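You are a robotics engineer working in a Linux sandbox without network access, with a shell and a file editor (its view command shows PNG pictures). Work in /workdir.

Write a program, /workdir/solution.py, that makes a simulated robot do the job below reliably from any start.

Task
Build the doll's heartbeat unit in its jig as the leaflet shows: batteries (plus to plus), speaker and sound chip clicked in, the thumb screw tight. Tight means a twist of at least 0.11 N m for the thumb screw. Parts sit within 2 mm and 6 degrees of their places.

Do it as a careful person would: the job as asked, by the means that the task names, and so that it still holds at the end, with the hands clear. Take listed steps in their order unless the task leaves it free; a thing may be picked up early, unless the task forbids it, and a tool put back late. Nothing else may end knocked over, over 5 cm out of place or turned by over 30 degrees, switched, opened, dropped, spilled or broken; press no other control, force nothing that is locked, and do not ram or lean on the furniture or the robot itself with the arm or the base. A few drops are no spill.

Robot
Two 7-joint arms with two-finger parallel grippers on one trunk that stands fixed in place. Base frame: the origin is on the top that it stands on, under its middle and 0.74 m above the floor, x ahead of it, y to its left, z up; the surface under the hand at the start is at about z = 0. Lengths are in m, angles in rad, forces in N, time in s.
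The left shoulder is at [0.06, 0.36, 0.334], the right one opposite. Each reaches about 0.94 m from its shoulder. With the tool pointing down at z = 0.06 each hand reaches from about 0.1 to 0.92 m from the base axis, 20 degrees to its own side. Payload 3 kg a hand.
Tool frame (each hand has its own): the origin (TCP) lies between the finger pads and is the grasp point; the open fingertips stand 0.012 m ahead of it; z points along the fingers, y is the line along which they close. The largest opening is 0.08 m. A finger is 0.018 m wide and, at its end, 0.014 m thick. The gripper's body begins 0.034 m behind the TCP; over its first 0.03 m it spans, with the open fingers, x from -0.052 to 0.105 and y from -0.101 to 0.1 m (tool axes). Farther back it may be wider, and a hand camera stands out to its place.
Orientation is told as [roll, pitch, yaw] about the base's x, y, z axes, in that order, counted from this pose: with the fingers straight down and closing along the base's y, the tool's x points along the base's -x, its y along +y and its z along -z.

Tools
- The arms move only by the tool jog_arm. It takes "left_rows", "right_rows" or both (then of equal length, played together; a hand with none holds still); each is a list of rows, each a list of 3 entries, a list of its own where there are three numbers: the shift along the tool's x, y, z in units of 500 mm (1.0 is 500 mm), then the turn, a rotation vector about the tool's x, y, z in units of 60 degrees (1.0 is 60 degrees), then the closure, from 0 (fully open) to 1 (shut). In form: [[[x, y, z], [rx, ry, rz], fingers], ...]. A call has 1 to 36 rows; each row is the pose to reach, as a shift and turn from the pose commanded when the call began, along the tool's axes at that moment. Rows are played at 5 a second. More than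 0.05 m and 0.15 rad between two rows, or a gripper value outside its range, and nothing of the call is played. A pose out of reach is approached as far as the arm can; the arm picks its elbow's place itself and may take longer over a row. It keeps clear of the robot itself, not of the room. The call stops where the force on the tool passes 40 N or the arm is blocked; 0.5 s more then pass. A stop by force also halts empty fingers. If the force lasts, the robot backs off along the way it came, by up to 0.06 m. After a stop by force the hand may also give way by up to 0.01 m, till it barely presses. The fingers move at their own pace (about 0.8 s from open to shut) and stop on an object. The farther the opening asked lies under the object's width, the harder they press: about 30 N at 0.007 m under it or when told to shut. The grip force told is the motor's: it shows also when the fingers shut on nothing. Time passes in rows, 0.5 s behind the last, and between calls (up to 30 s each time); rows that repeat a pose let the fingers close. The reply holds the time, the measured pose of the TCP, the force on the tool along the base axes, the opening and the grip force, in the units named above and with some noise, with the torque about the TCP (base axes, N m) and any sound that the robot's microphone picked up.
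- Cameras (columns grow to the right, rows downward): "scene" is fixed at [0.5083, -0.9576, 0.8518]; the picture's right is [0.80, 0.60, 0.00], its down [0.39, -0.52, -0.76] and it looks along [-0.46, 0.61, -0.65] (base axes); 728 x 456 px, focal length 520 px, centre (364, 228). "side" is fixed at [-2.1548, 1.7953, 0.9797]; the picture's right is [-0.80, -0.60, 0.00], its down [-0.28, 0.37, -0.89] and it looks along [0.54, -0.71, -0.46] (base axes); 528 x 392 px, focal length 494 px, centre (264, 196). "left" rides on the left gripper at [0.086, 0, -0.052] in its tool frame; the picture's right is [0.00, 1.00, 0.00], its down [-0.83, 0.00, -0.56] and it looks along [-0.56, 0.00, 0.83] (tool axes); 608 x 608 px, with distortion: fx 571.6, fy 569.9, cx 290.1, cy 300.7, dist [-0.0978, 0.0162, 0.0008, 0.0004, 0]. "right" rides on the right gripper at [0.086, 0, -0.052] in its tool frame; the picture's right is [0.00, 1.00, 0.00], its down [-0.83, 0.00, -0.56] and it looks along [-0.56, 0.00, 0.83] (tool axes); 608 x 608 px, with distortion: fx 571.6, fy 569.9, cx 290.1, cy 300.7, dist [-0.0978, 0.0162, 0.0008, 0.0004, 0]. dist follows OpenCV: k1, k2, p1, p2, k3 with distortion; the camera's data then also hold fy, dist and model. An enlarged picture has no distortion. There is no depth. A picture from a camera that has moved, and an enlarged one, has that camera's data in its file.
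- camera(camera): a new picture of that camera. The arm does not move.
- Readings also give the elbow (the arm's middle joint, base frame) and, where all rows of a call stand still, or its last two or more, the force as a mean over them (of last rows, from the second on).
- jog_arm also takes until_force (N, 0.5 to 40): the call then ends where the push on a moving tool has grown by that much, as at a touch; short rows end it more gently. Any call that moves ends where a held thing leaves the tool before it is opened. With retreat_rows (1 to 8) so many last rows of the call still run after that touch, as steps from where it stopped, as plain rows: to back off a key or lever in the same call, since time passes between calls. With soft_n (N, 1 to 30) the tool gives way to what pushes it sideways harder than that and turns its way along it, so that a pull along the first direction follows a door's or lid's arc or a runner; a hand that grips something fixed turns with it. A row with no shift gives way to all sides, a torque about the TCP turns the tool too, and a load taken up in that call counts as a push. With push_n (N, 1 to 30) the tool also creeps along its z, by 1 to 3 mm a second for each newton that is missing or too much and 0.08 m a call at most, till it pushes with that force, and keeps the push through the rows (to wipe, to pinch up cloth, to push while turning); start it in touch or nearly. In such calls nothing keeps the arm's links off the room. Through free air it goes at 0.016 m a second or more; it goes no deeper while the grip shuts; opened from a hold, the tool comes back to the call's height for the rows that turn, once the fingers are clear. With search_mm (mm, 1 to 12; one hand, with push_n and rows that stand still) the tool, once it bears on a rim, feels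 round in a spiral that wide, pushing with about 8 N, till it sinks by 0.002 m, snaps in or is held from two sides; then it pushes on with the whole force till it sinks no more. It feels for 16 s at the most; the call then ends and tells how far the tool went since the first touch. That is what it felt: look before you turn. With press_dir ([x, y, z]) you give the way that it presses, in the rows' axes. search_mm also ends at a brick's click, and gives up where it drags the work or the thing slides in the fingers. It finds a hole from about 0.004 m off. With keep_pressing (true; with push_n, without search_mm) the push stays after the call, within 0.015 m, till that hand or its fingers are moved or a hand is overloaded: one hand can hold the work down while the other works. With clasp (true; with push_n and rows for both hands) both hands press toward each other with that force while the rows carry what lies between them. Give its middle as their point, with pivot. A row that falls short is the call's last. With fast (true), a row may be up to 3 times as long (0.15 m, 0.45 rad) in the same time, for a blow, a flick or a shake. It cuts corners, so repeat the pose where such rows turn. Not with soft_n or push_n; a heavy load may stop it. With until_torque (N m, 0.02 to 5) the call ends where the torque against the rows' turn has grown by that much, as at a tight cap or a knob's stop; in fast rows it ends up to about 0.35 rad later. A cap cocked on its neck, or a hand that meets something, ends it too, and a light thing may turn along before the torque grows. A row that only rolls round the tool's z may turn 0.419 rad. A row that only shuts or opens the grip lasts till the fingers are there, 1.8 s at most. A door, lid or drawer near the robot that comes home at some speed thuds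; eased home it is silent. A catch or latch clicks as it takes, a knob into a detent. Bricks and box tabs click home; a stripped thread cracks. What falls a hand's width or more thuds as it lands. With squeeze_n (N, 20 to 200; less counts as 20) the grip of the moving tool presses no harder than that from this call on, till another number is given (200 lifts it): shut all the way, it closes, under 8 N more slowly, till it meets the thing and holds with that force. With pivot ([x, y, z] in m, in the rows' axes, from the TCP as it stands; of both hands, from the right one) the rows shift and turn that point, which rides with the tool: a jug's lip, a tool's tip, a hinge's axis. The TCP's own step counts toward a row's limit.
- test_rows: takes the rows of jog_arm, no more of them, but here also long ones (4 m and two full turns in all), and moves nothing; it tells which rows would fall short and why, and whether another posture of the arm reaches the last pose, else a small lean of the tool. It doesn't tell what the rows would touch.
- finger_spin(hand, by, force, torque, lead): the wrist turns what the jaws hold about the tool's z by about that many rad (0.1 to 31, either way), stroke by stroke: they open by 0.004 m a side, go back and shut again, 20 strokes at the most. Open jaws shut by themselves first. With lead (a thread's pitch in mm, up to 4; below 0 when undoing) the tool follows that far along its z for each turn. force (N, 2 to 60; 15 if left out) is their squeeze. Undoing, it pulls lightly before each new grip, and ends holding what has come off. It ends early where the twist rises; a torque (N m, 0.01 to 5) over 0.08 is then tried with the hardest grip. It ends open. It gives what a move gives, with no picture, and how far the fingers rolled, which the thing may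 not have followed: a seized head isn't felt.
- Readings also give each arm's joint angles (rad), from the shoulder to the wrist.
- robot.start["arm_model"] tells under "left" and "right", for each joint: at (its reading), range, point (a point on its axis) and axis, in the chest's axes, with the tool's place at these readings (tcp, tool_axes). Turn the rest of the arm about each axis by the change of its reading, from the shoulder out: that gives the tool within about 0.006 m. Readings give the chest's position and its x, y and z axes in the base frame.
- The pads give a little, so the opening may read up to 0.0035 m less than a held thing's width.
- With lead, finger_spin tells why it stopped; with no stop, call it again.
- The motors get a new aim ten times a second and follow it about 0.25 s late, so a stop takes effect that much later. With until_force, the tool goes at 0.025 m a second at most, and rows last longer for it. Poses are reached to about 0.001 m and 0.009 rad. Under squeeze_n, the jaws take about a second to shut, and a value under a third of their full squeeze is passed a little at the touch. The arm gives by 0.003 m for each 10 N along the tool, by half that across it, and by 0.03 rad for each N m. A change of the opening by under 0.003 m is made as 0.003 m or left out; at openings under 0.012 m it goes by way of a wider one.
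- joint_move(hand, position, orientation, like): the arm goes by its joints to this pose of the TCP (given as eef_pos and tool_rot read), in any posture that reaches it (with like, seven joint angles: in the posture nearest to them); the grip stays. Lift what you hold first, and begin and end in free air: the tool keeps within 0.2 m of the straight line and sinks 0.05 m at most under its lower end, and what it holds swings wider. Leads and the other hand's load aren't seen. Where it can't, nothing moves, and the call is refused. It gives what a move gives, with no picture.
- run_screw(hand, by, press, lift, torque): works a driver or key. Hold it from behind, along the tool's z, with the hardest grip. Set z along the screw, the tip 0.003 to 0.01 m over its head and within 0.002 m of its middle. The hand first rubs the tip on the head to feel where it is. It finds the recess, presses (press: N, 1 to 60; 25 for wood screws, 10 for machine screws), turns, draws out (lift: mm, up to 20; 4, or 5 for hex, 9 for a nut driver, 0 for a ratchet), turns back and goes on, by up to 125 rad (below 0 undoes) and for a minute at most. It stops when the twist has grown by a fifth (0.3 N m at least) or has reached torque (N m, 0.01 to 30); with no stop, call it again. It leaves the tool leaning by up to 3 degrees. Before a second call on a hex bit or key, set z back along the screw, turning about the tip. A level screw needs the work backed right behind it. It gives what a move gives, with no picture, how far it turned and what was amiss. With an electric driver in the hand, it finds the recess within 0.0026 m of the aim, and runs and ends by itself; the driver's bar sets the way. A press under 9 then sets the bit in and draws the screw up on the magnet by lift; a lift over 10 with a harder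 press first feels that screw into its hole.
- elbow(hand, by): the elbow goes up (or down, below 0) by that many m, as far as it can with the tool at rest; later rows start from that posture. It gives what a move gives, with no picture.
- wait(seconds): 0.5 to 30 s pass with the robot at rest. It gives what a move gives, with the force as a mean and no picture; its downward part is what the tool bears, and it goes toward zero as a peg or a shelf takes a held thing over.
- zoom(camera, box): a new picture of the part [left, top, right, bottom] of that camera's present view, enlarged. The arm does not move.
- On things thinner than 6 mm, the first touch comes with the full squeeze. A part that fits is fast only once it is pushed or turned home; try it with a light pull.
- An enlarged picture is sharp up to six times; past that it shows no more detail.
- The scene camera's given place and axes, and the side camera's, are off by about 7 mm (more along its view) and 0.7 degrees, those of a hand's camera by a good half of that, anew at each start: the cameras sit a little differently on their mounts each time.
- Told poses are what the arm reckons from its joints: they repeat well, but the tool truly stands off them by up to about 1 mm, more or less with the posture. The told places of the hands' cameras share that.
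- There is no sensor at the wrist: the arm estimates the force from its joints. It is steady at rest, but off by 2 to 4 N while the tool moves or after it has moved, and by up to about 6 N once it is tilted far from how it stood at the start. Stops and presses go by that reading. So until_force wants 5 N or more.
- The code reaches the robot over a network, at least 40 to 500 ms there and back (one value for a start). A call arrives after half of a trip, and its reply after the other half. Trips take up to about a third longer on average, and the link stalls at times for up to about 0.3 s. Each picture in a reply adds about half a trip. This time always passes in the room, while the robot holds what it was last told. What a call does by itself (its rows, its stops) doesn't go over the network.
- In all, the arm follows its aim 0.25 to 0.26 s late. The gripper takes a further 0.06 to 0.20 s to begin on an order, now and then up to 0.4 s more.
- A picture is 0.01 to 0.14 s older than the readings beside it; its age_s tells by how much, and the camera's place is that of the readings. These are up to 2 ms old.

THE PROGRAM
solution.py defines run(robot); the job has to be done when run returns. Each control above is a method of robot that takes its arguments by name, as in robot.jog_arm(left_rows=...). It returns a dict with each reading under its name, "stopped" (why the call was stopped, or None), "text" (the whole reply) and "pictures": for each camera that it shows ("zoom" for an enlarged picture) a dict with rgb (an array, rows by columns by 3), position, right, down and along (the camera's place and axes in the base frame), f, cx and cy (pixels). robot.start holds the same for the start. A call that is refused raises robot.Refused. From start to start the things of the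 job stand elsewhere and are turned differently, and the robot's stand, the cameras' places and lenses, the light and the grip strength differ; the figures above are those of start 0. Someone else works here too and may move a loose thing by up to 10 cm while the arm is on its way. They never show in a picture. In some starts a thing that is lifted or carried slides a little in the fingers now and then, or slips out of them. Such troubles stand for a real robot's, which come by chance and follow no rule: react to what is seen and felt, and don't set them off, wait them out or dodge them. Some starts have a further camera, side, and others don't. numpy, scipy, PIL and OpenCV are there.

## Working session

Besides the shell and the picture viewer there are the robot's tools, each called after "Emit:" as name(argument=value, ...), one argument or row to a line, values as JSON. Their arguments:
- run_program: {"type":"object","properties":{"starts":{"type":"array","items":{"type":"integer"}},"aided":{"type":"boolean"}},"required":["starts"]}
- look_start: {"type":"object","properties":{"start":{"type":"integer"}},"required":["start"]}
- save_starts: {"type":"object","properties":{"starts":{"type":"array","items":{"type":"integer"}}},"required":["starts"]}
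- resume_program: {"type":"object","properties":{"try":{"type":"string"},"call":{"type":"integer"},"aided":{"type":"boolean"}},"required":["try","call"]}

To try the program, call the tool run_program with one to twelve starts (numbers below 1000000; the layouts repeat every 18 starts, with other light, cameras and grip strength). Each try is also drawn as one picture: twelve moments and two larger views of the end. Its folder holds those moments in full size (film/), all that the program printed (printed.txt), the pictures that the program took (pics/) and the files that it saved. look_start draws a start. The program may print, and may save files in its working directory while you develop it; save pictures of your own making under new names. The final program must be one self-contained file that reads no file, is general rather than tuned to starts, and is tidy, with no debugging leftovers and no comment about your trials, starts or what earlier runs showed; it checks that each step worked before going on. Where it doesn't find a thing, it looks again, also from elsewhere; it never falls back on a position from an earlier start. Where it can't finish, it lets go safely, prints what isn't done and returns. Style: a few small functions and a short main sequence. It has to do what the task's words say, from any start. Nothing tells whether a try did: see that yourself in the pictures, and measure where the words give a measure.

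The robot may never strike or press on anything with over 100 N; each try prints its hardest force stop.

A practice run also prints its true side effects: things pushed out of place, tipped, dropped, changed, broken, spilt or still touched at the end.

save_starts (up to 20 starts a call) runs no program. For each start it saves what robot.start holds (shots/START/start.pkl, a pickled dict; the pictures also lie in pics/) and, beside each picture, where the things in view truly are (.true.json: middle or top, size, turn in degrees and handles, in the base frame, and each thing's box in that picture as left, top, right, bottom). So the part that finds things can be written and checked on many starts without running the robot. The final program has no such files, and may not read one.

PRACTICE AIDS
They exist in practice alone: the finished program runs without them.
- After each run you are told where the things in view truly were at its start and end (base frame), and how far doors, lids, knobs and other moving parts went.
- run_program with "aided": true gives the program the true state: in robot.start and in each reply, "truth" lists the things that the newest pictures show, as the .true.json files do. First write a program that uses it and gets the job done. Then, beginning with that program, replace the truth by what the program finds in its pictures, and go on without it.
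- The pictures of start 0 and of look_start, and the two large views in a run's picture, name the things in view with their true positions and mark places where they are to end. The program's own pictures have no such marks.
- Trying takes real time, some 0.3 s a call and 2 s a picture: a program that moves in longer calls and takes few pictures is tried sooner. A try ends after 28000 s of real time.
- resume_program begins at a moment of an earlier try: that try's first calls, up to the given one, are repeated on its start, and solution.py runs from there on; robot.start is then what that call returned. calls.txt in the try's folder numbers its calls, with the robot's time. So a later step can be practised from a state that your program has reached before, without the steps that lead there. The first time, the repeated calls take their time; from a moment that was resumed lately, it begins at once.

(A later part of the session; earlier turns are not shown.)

View /tmp/a.png

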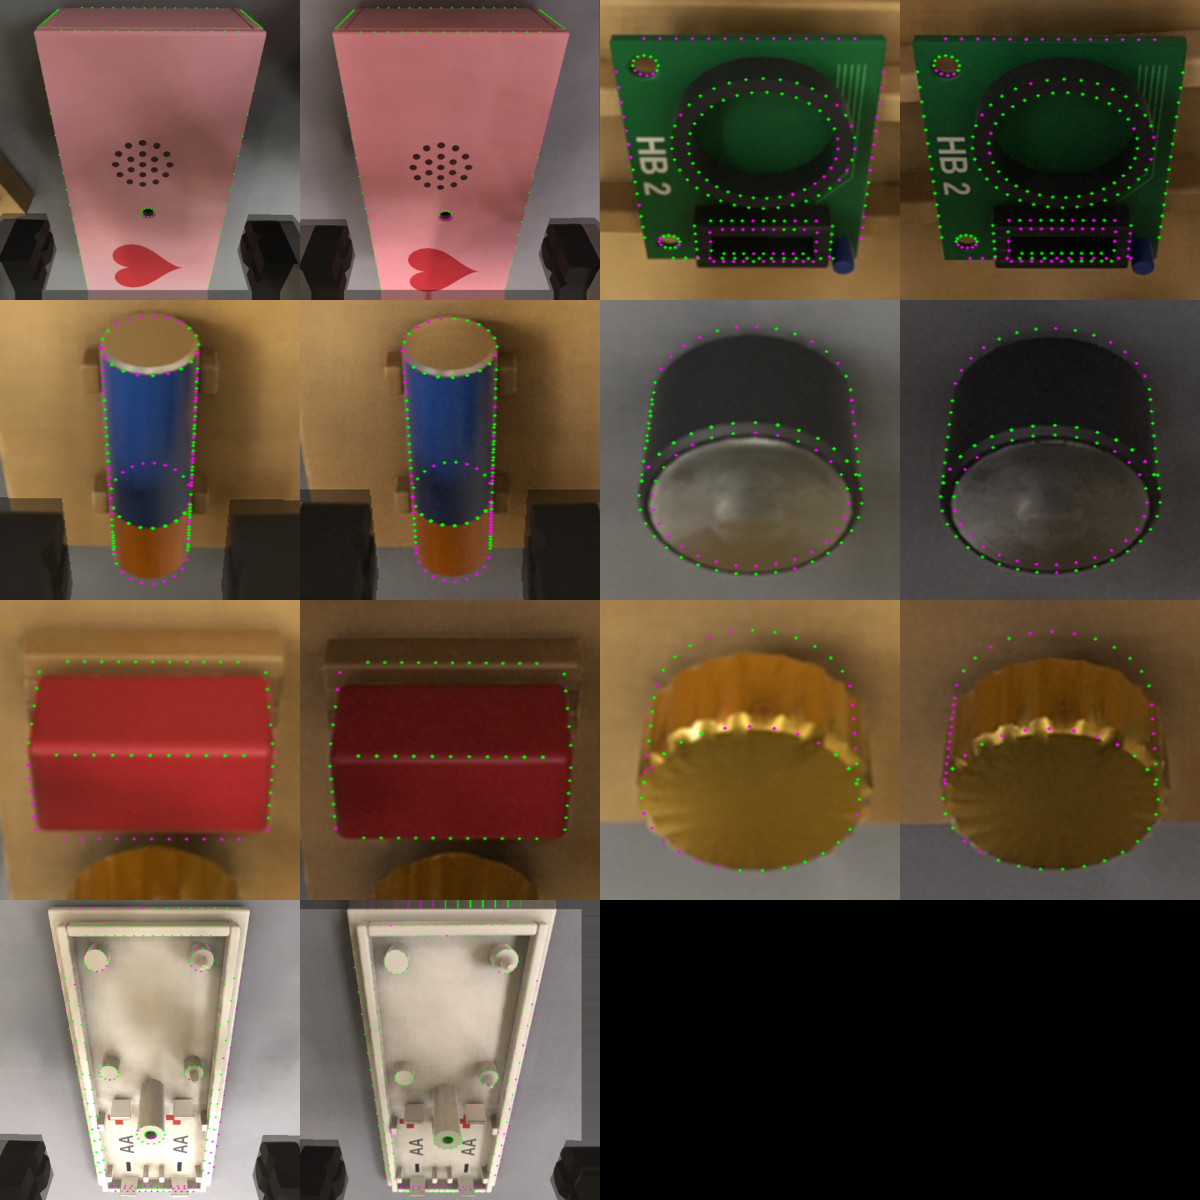

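```bash
cd /workdir; ls; ls src; wc -l src/*.py
```

```text
dev
pics
runs
shots
solution.py
src
start0
cal.pkl
collect.py
off.py
p1_head.py
p2_shapes.py
p3_view.py
p4_hand.py
t1.py
t2.py
t3.py
t4.py
t4_0.pkl
t4_1.pkl
t4s.py
t5.py
t5_0.pkl
t5_1.pkl
t5s.py
   47 src/collect.py
   29 src/off.py
   63 src/p1_head.py
  142 src/p2_shapes.py
  202 src/p3_view.py
   78 src/p4_hand.py
   25 src/t1.py
   15 src/t2.py
   26 src/t3.py
   15 src/t4.py
    7 src/t4s.py
   25 src/t5.py
    6 src/t5s.py
  680 total
```

```bash
cd /workdir/src; cat p1_head.py p2_shapes.py
```

```text
"""Builds the doll's heartbeat unit in its jig, guided by the hand cameras.

Lengths are in mm and angles in degrees. A pose is a 4 x 4 matrix. In a part's own
frame z is up and, once it is built in, y runs along the case toward the battery bay.
"""
import copy
from dataclasses import dataclass
from itertools import product

import cv2
import numpy as np
from numpy.linalg import inv, norm
from scipy.spatial.transform import Rotation


class Trouble(Exception):
    """A step did not work out."""


# ---------------------------------------------------------------- poses

def pose(x=0.0, y=0.0, z=0.0, roll=0.0, pitch=0.0, yaw=0.0):
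    matrix = np.eye(4)
    matrix[:3, :3] = Rotation.from_euler('xyz', [roll, pitch, yaw], degrees=True).as_matrix()
    matrix[:3, 3] = x, y, z
    return matrix


def poses(rows):
    """One pose for each row of x, y, z, roll, pitch and yaw."""
    matrices = np.tile(np.eye(4), (len(rows), 1, 1))
    matrices[:, :3, :3] = Rotation.from_euler('xyz', rows[:, 3:], degrees=True).as_matrix()
    matrices[:, :3, 3] = rows[:, :3]
    return matrices


def numbers(matrix):
    """The x, y, z, roll, pitch and yaw of a pose."""
    return np.r_[matrix[:3, 3], Rotation.from_matrix(matrix[:3, :3]).as_euler('xyz', degrees=True)]


def apply(matrix, points):
    return points @ np.swapaxes(matrix[..., :3, :3], -1, -2) + matrix[..., None, :3, 3]


def turn_between(a, b):
    """The rotation vector from pose a to pose b, in a's axes (rad)."""
    return Rotation.from_matrix(a[:3, :3].T @ b[:3, :3]).as_rotvec()


def blend(a, b, share):
    between = a + (b - a) * share
    between[:3, :3] = a[:3, :3] @ Rotation.from_rotvec(turn_between(a, b) * share).as_matrix()
    return between


def at_height(matrix, z):
    return pose(z=z - matrix[2, 3]) @ matrix


DOWN = pose(pitch=180)      # the tool with its fingers straight down
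FINGERTIP = 12.4            # how far the fingers reach beyond the TCP


# ---------------------------------------------------------------- shapes

class Shape:
    """What a thing looks like: points on its edges and spots of known colour.

    An edge row holds a point, the edge's direction, the normal of its face and how far that
    face may be turned toward the eye (little for the outline of a round side).
    A spot row holds a point, the normal of its face and the number of a colour.
    """

    def __init__(self, edges=(), spots=()):
        self.edges, self.spots = np.reshape(edges, (-1, 10)), np.reshape(spots, (-1, 7))

    def __add__(self, other):
        return Shape(np.r_[self.edges, other.edges], np.r_[self.spots, other.spots])

    def at(self, *args, **kwargs):
        return self.moved(pose(*args, **kwargs))

    def moved(self, matrix):
        e, s, turn = self.edges, self.spots, matrix[:3, :3].T
        return Shape(np.c_[apply(matrix, e[:, :3]), e[:, 3:6] @ turn, e[:, 6:9] @ turn, e[:, 9]],
                     np.c_[apply(matrix, s[:, :3]), s[:, 3:6] @ turn, s[:, 6]])


def join(shapes):
    return sum(shapes, Shape())


def line(a, b, normal=(0, 0, 1), facing=1.0):
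    a, b = np.array(a, float), np.array(b, float)
    shares = np.linspace(0.12, 0.88, int(np.clip(norm(b - a) / 2, 2, 14)))
    return Shape([[*(a + (b - a) * s), *(b - a) / norm(b - a), *normal, facing] for s in shares])


def spots(colour, xs, ys, z=0):
    return Shape(spots=[[x, y, z, 0, 0, 1, COLOURS.index(colour)] for x in xs for y in ys])


def rectangle(hx, hy, z=0, colour=None):
    corners = [(-hx, -hy, z), (hx, -hy, z), (hx, hy, z), (-hx, hy, z)]
    shape = join(line(corners[k - 1], corners[k]) for k in range(4))
    return shape + spots(colour, [-0.7 * hx, 0, 0.7 * hx], [-0.7 * hy, 0.7 * hy], z) if colour else shape


def box(hx, hy, bottom, top, colour):
    hz = (top - bottom) / 2
    faces = join((rectangle(hx, hy, hz, colour).at(roll=a) + rectangle(hx, hz, hy, colour).at(roll=a + 90)
                  + rectangle(hz, hy, hx, colour).at(pitch=a + 90)) for a in (0, 180))
    return faces.at(z=bottom + hz)


def around(shape, count):
    return join(shape.at(yaw=yaw) for yaw in np.arange(count) * 360 / count)


def circle(r, z=0, normal=(0, 0, 1)):
    return around(Shape([r, 0, z, 0, 1, 0, *normal, 1]), int(np.clip(3 * r, 12, 36)))


def cylinder(r, bottom, top, colour):
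    rims = circle(r, top) + circle(r, bottom, (0, 0, -1)) + circle(r, top, (1, 0, 0)) + circle(r, bottom, (1, 0, 0))
    outline = around(line((r, 0, bottom), (r, 0, top), (1, 0, 0), facing=0.1), 64)
    side = spots(colour, np.array([-0.3, 0, 0.3]) * (top - bottom), [0], r).at(z=(top + bottom) / 2, pitch=90)
    return rims + outline + around(side, 12)


def mirrored(shape):
    """The shape in all four quadrants."""
    return join(shape.moved(np.diag([sx, sy, 1, 1.0])) for sx, sy in product((1, -1), repeat=2))


COLOURS = ['dark', 'black', 'grey', 'cream', 'pink', 'red', 'orange', 'gold', 'green', 'blue']

JIG_SHAPE = (rectangle(44.8, 89.8, 7.3) + spots('cream', [-39], range(-36, 37, 6), 8) + mirrored(
    circle(3.7, 9.6).at(38, 82) + spots('dark', [10, 24], [10, 35, 60, 80], 8)
    + line((0, 68.65, 11.7), (30, 68.65, 11.7)) + line((0, 73.25, 11.7), (34, 73.25, 11.7))
    + line((30, 23, 11.7), (30, 68, 11.7)) + line((34.6, 23, 11.7), (34.6, 73, 11.7))))

CASE_SHAPE = (rectangle(29.3, 67.9, 4) + rectangle(25.75, 64.3, 9.2) + rectangle(23.1, 61.65, 9.2)
              + join(circle(3.4, 10.5).at(x, y) for x, y in product((-15.5, 15.5), (-55, -13)))
              + circle(4.8, 28) + circle(1.95, 28) + spots('cream', [-24.4, 24.4], range(-60, 61, 20), 9.2)
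              + join(spots('red', [x - 2.5, x, x + 2.5], [16.65], 4) + spots('red', [x], [14.15, 19.15], 4)
                     for x in (-10.25, 14.9)))

LID_SHAPE = (box(29.4, 68, 0, 28, 'pink') + circle(2.37, 28) + spots('red', [-4, 4], [28, 34, 40], 28))

BOARD_SHAPE = (rectangle(20, 26, 1.6) + circle(1.9, 1.6).at(-15.5, 21) + circle(1.9, 1.6).at(-15.5, -21)
               + (circle(11.3, 7.3) + circle(13.8, 7.3) + around(spots('dark', [12.5], [0], 7.3), 8)).at(2, 9.5)
               + (rectangle(11.85, 5.7, 5.6) + rectangle(9.3, 3.4, 5.6)).at(2, -15.4)
               + spots('green', [-18, 18], [-14, -7, 0, 14], 1.6) + spots('green', [-8, 12], [-24, 24.5], 1.6))

BATTERY_SHAPE = (cylinder(7, -25, 8, 'blue') + cylinder(7, 8, 24, 'orange')).at(z=7, roll=90)

SPEAKER_SHAPE = (cylinder(11, 0, 14, 'black') + circle(9.7, 14)
                 + around(spots('dark', [10.4], [0], 14) + spots('grey', [5], [0], 14), 8))

CHIP_SHAPE = box(11, 6, 3.4, 15, 'red')

SCREW_SHAPE = cylinder(9.7, 6, 18, 'gold') + around(spots('gold', [3, 7], [0], 18), 6)


def fingers(width):
    """What the hand's camera sees of the fingers, in the tool's frame."""
    pad = (line((8.78, 9.5, -6), (8.78, 9.5, 8), (1, 0, 0)) + line((8.1, 0, 10.3), (8.1, 13, 10.3), (1, 0, 0))
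           + spots('black', [-8.5, -3, 3], [2, 8], 8.8).at(pitch=90)).at(y=width / 2)
    return pad + pad.moved(np.diag([1, -1, 1, 1.0]))


# ---------------------------------------------------------------- parts

@dataclass(frozen=True, eq=False)
class Part:
    name: str
    shape: Shape
    colour: str                 # its main colour
    size: tuple                 # half its width, half its length, its height
    symmetry: int = 360         # the least turn about z that changes nothing; 0 if it is round
    host: 'Part' = None         # what it goes into
    seat: np.ndarray = None     # its place in the host's frame
    grasp: np.ndarray = None    # the tool's place in its own frame, before pointing down
    width: float = 0            # its width between the fingers
    entered: float = 0          # the height over its seat under which it is past the rim
    clicks: bool = False

    def corners(self):
        x, y, z = self.size
        return np.array(list(product((-x, x), (-y, y), (0, z))))


JIG = Part('jig', JIG_SHAPE, 'dark', (45, 90, 12))
CASE = Part('case', CASE_SHAPE, 'cream', (29.3, 68, 28), 360, JIG, pose(z=8), pose(z=28), 9.6, 1.8)
BATTERIES = [Part(name, BATTERY_SHAPE, 'blue', (7, 25, 14), 360, CASE, pose(12.5 * side, 33.4, 4),
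                  pose(2.5 * side, 0, 14), 50, 11, True) for name, side in (('first battery', 1), ('second battery', -1))]
BOARD = Part('board', BOARD_SHAPE, 'green', (20, 26, 7.3), 360, CASE, pose(0, -34, 10.5),
             pose(2, 8.5, 14.8, yaw=90), 27.6, 1.5)
CHIP = Part('sound chip', CHIP_SHAPE, 'red', (11, 6, 15), 180, BOARD, pose(2, -15.4, 2), pose(z=17, yaw=90), 22, 2.4, True)
SPEAKER = Part('speaker', SPEAKER_SHAPE, 'black', (11, 11, 14), 0, BOARD, pose(2, 9.5, 1.6), pose(z=16, yaw=90), 22, 4, True)
LID = Part('lid', LID_SHAPE, 'pink', (29.4, 68, 28), 360, CASE, pose(z=4), pose(z=21, yaw=90), 58.8, 2.5)
SCREW = Part('thumb screw', SCREW_SHAPE, 'gold', (10, 10, 18), 0, LID, pose(z=21.5), pose(z=20, yaw=90), 19.4, 4.7)
```

```bash
cd /workdir/src; cat p3_view.py p4_hand.py
```

```text
# ---------------------------------------------------------------- seeing

def camera_pose(picture):
    matrix = pose(*np.multiply(picture['position'], 1000))
    axes = np.transpose([picture['right'], picture['down'], picture['along']])
    matrix[:3, :3] = Rotation.from_matrix(axes).as_matrix()
    return matrix


def colour_maps(rgb, grey):
    """For each of COLOURS, where the picture has it; grey is the colour of the bench."""
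    hue, sat, val = cv2.split(cv2.cvtColor(cv2.GaussianBlur(rgb, (0, 0), 0.7) / np.float32(grey), cv2.COLOR_RGB2HSV))
    reddish = (hue > 325) | (hue < 15)
    maps = dict(dark=(val < 0.82) & (sat < 0.3), black=(val < 0.55) & (sat < 0.4),
                grey=(val > 0.55) & (sat < 0.25), cream=(val > 1.25) & (sat < 0.2),
                pink=reddish & (sat > 0.09) & (sat < 0.48), red=reddish & (sat > 0.42),
                orange=(hue > 15) & (hue < 33) & (sat > 0.64),
                gold=((hue > 39.5) & (sat > 0.45) | (hue > 32) & (sat > 0.66)) & (hue < 62),
                green=(hue > 90) & (hue < 165) & (sat > 0.16), blue=(hue > 205) & (hue < 245) & (sat > 0.25))
    return np.float32([maps[name] for name in COLOURS])


class View:
    """A picture of a hand's camera, freed of distortion, and where it was taken."""

    def __init__(self, picture, hand):
        self.hand, self.tool, self.width = hand, hand.tool, hand.width
        self.focus = np.array([picture['f'], picture.get('fy', picture['f'])])
        self.centre = np.array([picture['cx'], picture['cy']]) - 0.5
        lens = np.array([[self.focus[0], 0, self.centre[0]], [0, self.focus[1], self.centre[1]], [0, 0, 1]])
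        maps = cv2.initUndistortRectifyMap(lens, np.array(picture.get('dist', [0.0] * 5), float), None, lens,
                                           picture['rgb'].shape[1::-1], cv2.CV_32FC1)
        self.rgb = cv2.remap(picture['rgb'], *maps, cv2.INTER_CUBIC).astype(np.float32)
        if hand.grey is None:
            hand.grey = np.median(self.rgb.reshape(-1, 3), axis=0)
        self.colours = colour_maps(self.rgb, hand.grey)
        self.light = np.sqrt(np.maximum(self.rgb, 0) + 4)
        smooth = cv2.GaussianBlur(self.light, (0, 0), 1)
        slope = np.gradient(smooth, axis=1) + 1j * np.gradient(smooth, axis=0)
        self.grain = (slope ** 2).sum(2) / ((abs(slope) ** 2).sum(2) + 0.1)
        self.clear = np.pad(np.ones(np.subtract(self.rgb.shape[:2], 8), np.uint8), 4)

    @property
    def camera(self):
        return self.tool @ self.hand.mount

    def pixels(self, points):
        """Where points, given in the camera's frame, lie in the picture."""
        return points[..., :2] / np.maximum(points[..., 2:], 1) * self.focus + self.centre

    def without(self, *bodies):
        """The same view, blind where these bodies (their corners in the base frame) are."""
        view = copy.copy(self)
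        view.clear = self.clear.copy()
        for corners in bodies:
            cv2.fillConvexPoly(view.clear, cv2.convexHull(np.int32(self.pixels(apply(inv(self.camera), corners)))), 0)
        return view

    def without_fingers(self):
        finger = np.array([(x, self.width / 2 + y, z) for x in (-10, 10)
                           for y, z in ((-0.5, 11), (14, 11), (-0.5, -25), (26, -25))])
        return self.without(apply(self.tool, finger), apply(self.tool, finger * [1, -1, 1]))

    def on_level(self, pixels, z):
        """The points at height z that these pixels show."""
        camera = self.camera
        rays = np.c_[(pixels - self.centre) / self.focus, np.ones(len(pixels))] @ camera[:3, :3].T
        return camera[:3, 3] + rays * (z - camera[2, 3]) / rays[:, 2:]

    def index(self, pixels):
        u, v = np.moveaxis(np.rint(pixels).astype(int), -1, 0)
        return v.clip(0, len(self.clear) - 1), u.clip(0, self.clear.shape[1] - 1)

    def project(self, rows, normals, place):
        """Pixels of a shape's rows at one or many places before the camera, and how they face it."""
        points = apply(place, rows[:, :3])
        eye = inv(place)[..., None, :3, 3] - rows[:, :3]
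        return points, (eye * normals).sum(-1) / norm(eye, axis=-1)

    def edge_pixels(self, edges, place):
        """Pixels and unit normals of edge points, and which of them face the camera."""
        points, facing = self.project(edges, edges[:, 6:9], place)
        pixels = self.pixels(points)
        along = self.pixels(apply(place, edges[:, :3] + 0.1 * edges[:, 3:6])) - pixels
        across = along[..., ::-1] * [-1, 1] / (norm(along, axis=-1, keepdims=True) + 1e-9)
        return pixels, across, (facing > 0) & (facing <= edges[:, 9])

    def likeness(self, shape, places, blur):
        """How well the picture shows the shape at each of many places before the camera, 0 to 1."""
        grain = cv2.GaussianBlur(np.float32(np.dstack([self.grain.real, self.grain.imag])), (0, 0), blur)
        pixels, across, shown = self.edge_pixels(shape.edges, places)
        at = self.index(pixels)
        doubled = np.stack([across[..., 0] ** 2 - across[..., 1] ** 2, 2 * across.prod(-1)], -1)
        agree = np.tanh((grain[at] * doubled).sum(-1) * (1 + blur))
        score = (np.where(self.clear[at], agree, 0.3) * shown).sum(1) / np.maximum(shown.sum(1), 1)
        points, facing = self.project(shape.spots, shape.spots[:, 3:6], places)
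        at, shown = self.index(self.pixels(points)), facing > 0.25
        agree = np.where(self.clear[at], self.colours[(shape.spots[:, 6].astype(int), *at)], 0.3)
        return (score + (agree * shown).sum(1) / np.maximum(shown.sum(1), 1)) / 2

    def nearest_edges(self, pixels, across, reach):
        """Looks across each edge point for the picture's edge; gives its offset and strength."""
        smooth = cv2.GaussianBlur(self.light, (0, 0), max(0.8, reach / 5))
        steps = np.arange(-reach - 1, reach + 1.01, 0.25)
        samples = pixels[:, None] + across[:, None] * steps[:, None]
        profile = sum(cv2.remap(smooth, np.float32(samples + across[:, None, ::-1] * [shift, -shift]), None,
                                cv2.INTER_LINEAR) for shift in (-1.5, 0, 1.5)) / 3
        slope, steps = norm(profile[:, 8:] - profile[:, :-8], axis=2), steps[4:-4]
        best = (slope * np.exp(-0.5 * (steps / reach) ** 2)).argmax(1).clip(1, len(steps) - 2)
        before, peak, after = (slope[np.arange(len(best)), best + k] for k in (-1, 0, 1))
        offset = steps[best] + 0.125 * np.clip((before - after) / (before - 2 * peak + after - 1e-9), -2, 2)
        return offset, np.where((peak > before) | (best > 1), peak, 0) * (best < len(steps) - 2)


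def fit_edges(sights, slack, reaches, values):
    """Finds the numbers that bring shapes onto the edges in pictures.

    A sight is a view, a shape, and a function from the numbers to the shape's place before
    the camera. slack is how far each number is expected to stray from 0.
    Gives the numbers and the share of the edge points that were found again.
    """
    for reach in reaches:
        matches, count = [], 0
        for view, shape, place in sights:
            pixels, across, shown = view.edge_pixels(shape.edges, place(values))
            shown &= view.clear[view.index(pixels)] > 0
            if shown.any():
                offset, strength = view.nearest_edges(pixels[shown], across[shown], reach)
                found = np.flatnonzero(shown)[strength > 0.15]
                target = (pixels[found] * across[found]).sum(1) + offset[strength > 0.15]
                matches.append((view, place, shape.edges[found, :3], across[found], target))
                count += shown.sum()

        def misses(trial):
            return np.concatenate([(view.pixels(apply(place(trial), points)) * across).sum(1) - target
                                   for view, place, points, across, target in matches] + [[]])

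        for _ in range(3):
            miss = misses(values)
            weight = 1 / (1 + (miss / (reach / 4)) ** 2) * 60 / max(count, 60) / (reach / 4) ** 2
            slopes = np.transpose([(misses(values + 1e-3 * d) - miss) * 1e3 for d in np.diag(slack)])
            step = np.linalg.solve(slopes.T * weight @ slopes + np.eye(len(slack)),
                                   slopes.T @ (weight * miss) + values / slack)
            values = values - step * slack
    return values, (abs(misses(values)) < 1).sum() / max(count, 20)


def search(views, shape, guesses, spread):
    """Climbs from many guesses of a shape's pose to the one that the pictures bear out best."""
    def scores(places, blur):
        return np.concatenate([np.mean([view.likeness(shape, inv(view.camera) @ chunk, blur) for view in views], 0)
                               for chunk in np.array_split(places, len(places) // 3000 + 1)])

    random, some = np.random.default_rng(0), guesses[::len(guesses) // 40 + 1]
    shown = np.any([view.edge_pixels(shape.edges, inv(view.camera) @ some)[2] for view in views], axis=(0, 1))
    shape = Shape(shape.edges[shown][::shown.sum() // 200 + 1], shape.spots)
    blur = max(spread[:3]) * views[0].focus[0] / np.median((inv(views[0].camera) @ some)[:, 2, 3]) / 2
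    for scale in (1, 0.6, 0.35, 0.2, 0.12):
        if len(guesses) < 500:
            jitter = poses(random.normal(size=(1000, 6)) * spread * scale)
            guesses = np.r_[guesses, guesses[np.arange(1000) % len(guesses)] @ jitter]
        guesses = guesses[np.argsort(-scores(guesses, max(blur * scale, 1)))[:40]]
    return guesses[0], scores(guesses[:1], 1)[0]


def measure(views, part, guess, slack):
    """The exact pose of a part that lies within about slack of a guess, or None if it is not there."""
    slack = np.array(slack, float) * [1, 1, 1, 1, 1, part.symmetry > 0] + 1e-3
    start, _ = search(views, part.shape, guess[None], slack * [1, 1, 1, 0, 0, 1])
    offset = numbers(inv(guess) @ start)
    sights = [(view, part.shape, lambda d, view=view: inv(view.camera) @ guess @ pose(*d)) for view in views]
    values, share = fit_edges(sights, slack, (4, 3, 2, 2), offset)
    found = guess @ pose(*values)
    likeness = views[-1].likeness(part.shape, inv(views[-1].camera) @ found[None], 1)[0]
    return found if likeness > 0.55 else None


def scan(view, part):
    """The pose that looks most like the part in a picture taken from above, or None."""
    step, least = (3, 0.05) if part.size[1] < 30 else (6, 0.4)
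    stride = int(step * view.focus[0] / view.camera[2, 3])
    near = cv2.blur(view.colours[COLOURS.index(part.colour)] * view.clear, (5 * stride, 5 * stride))
    pixels = np.argwhere(near[::stride, ::stride] > least)[:, ::-1] * stride
    if not len(pixels):
        return None
    rows = [[x, y, 5, 0, 0, yaw] for x, y, _ in view.on_level(pixels, 5 + part.size[2])
            for yaw in range(0, part.symmetry or 1, 12)]
    return search([view], part.shape, poses(np.array(rows)), np.array([step] * 3 + [0, 0, 8 * (part.symmetry > 0)]))[0]


def spot(views, part):
    """Where two pictures from above agree that the part lies, or None."""
    best, best_likeness = None, 0.6
    for guess in [scan(view, part) for view in views]:
        if guess is not None:
            nearest = sorted(views, key=lambda view: norm((view.camera - guess)[:2, 3]))[:2]
            found, likeness = search(nearest, part.shape, guess[None], np.array([3, 3, 6, 0, 0, 3 * (part.symmetry > 0)]))
            if likeness > best_likeness:
                best, best_likeness = found, likeness
    return best


# ---------------------------------------------------------------- arms

class Hand:
    """One arm with its gripper and camera."""

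    def __init__(self, robot, name):
        self.robot, self.name = robot, name
        self.side = 1 if name == 'right' else -1
        self.shoulder = np.array([60.0, -360.0 * self.side])
        self.read(robot.start)
        self.aim, self.opening = self.tool.copy(), 80.0
        self.mount = inv(self.tool) @ camera_pose(robot.start['pictures'][name])

    def read(self, reply):
        self.tool = pose(*np.multiply(reply[self.name + '_eef_pos'], 1000),
                         *np.degrees(reply[self.name + '_tool_rot'])) @ DOWN
        self.width = reply[self.name + '_grip_width'] * 1000
        self.stopped, self.text = reply.get('stopped'), reply.get('text', '')

    def play(self, path, **options):
        """Plays a list of poses and keeps track of the pose that the arm aims at."""
        closure = float(np.clip(1 - self.opening / 80, 0, 1))
        for first in range(0, len(path), 36):
            rows = [[((inv(self.aim) @ p)[:3, 3] / 500).tolist(),
                     (turn_between(self.aim, p) * 3 / np.pi).tolist(), closure] for p in path[first:first + 36]]
            self.read(self.robot.jog_arm(**{self.name + '_rows': rows}, **options))
            if self.stopped:
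                on_line = 'line' in self.stopped
                self.aim = at_height(self.aim, self.tool[2, 3]) if on_line else self.tool.copy()
                return
            self.aim = path[first:first + 36][-1]

    def line(self, start, goal, step):
        count = max(1, norm((goal - start)[:3, 3]) / step, norm(turn_between(start, goal)) / 0.14)
        return [blend(start, goal, share) for share in np.linspace(0, 1, int(np.ceil(count)) + 1)[1:]]

    def move(self, *goals, step=40):
        """Goes through free air along straight lines."""
        path = [p for a, b in zip((self.aim,) + goals, goals) for p in self.line(a, b, step)]
        self.play(path + [goals[-1]])
        if self.stopped:
            raise Trouble(self.stopped)

    def swing(self, goal):
        """Goes by the joints to a high pose, with the elbow up."""
        x, y, z, *angles = numbers(goal @ DOWN)
        bearing = np.arctan2(y - self.shoulder[1], x - self.shoulder[0])
        posture = [self.side * bearing, 0, 0, 2.3, 0, 0.9, self.side * (bearing - np.radians(angles[2]))]
        self.read(self.robot.joint_move(hand=self.name, position=[x / 1000, y / 1000, z / 1000],
                                        orientation=np.radians(angles).tolist(), like=posture))
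        self.aim = goal

    def settle(self, goal, yaw_within):
        """Comes to rest right on a pose. The arm ignores tiny steps, so it hops off and back."""
        self.move(goal)
        for _ in range(10):
            error = np.r_[(self.tool - goal)[:2, 3], numbers(self.tool @ inv(goal))[5]]
            off = abs(error) > [0.2, 0.2, yaw_within]
            if not off.any():
                return
            dx, dy, yaw = error * off * np.where(abs(error) > [0.6, 0.6, 0.35], 0.8, 0.25)
            self.aim = pose(dx, dy) @ self.aim @ pose(yaw=-yaw)
            hop = pose(2 * off[0], 2 * off[1]) @ goal @ pose(yaw=1.2 * off[2])
            self.play([hop, hop, goal, goal])

    def lower(self, z, force=6, step=2):
        """Goes straight down to a height or until it feels a push; tells whether it did."""
        self.play(self.line(self.aim, at_height(self.aim, z), step), until_force=force)
        return bool(self.stopped)

    def grip(self, opening):
        self.opening = opening
        self.play([self.aim])

    def look(self):
        return View(self.robot.camera(camera=self.name)['pictures'][self.name], self)
```

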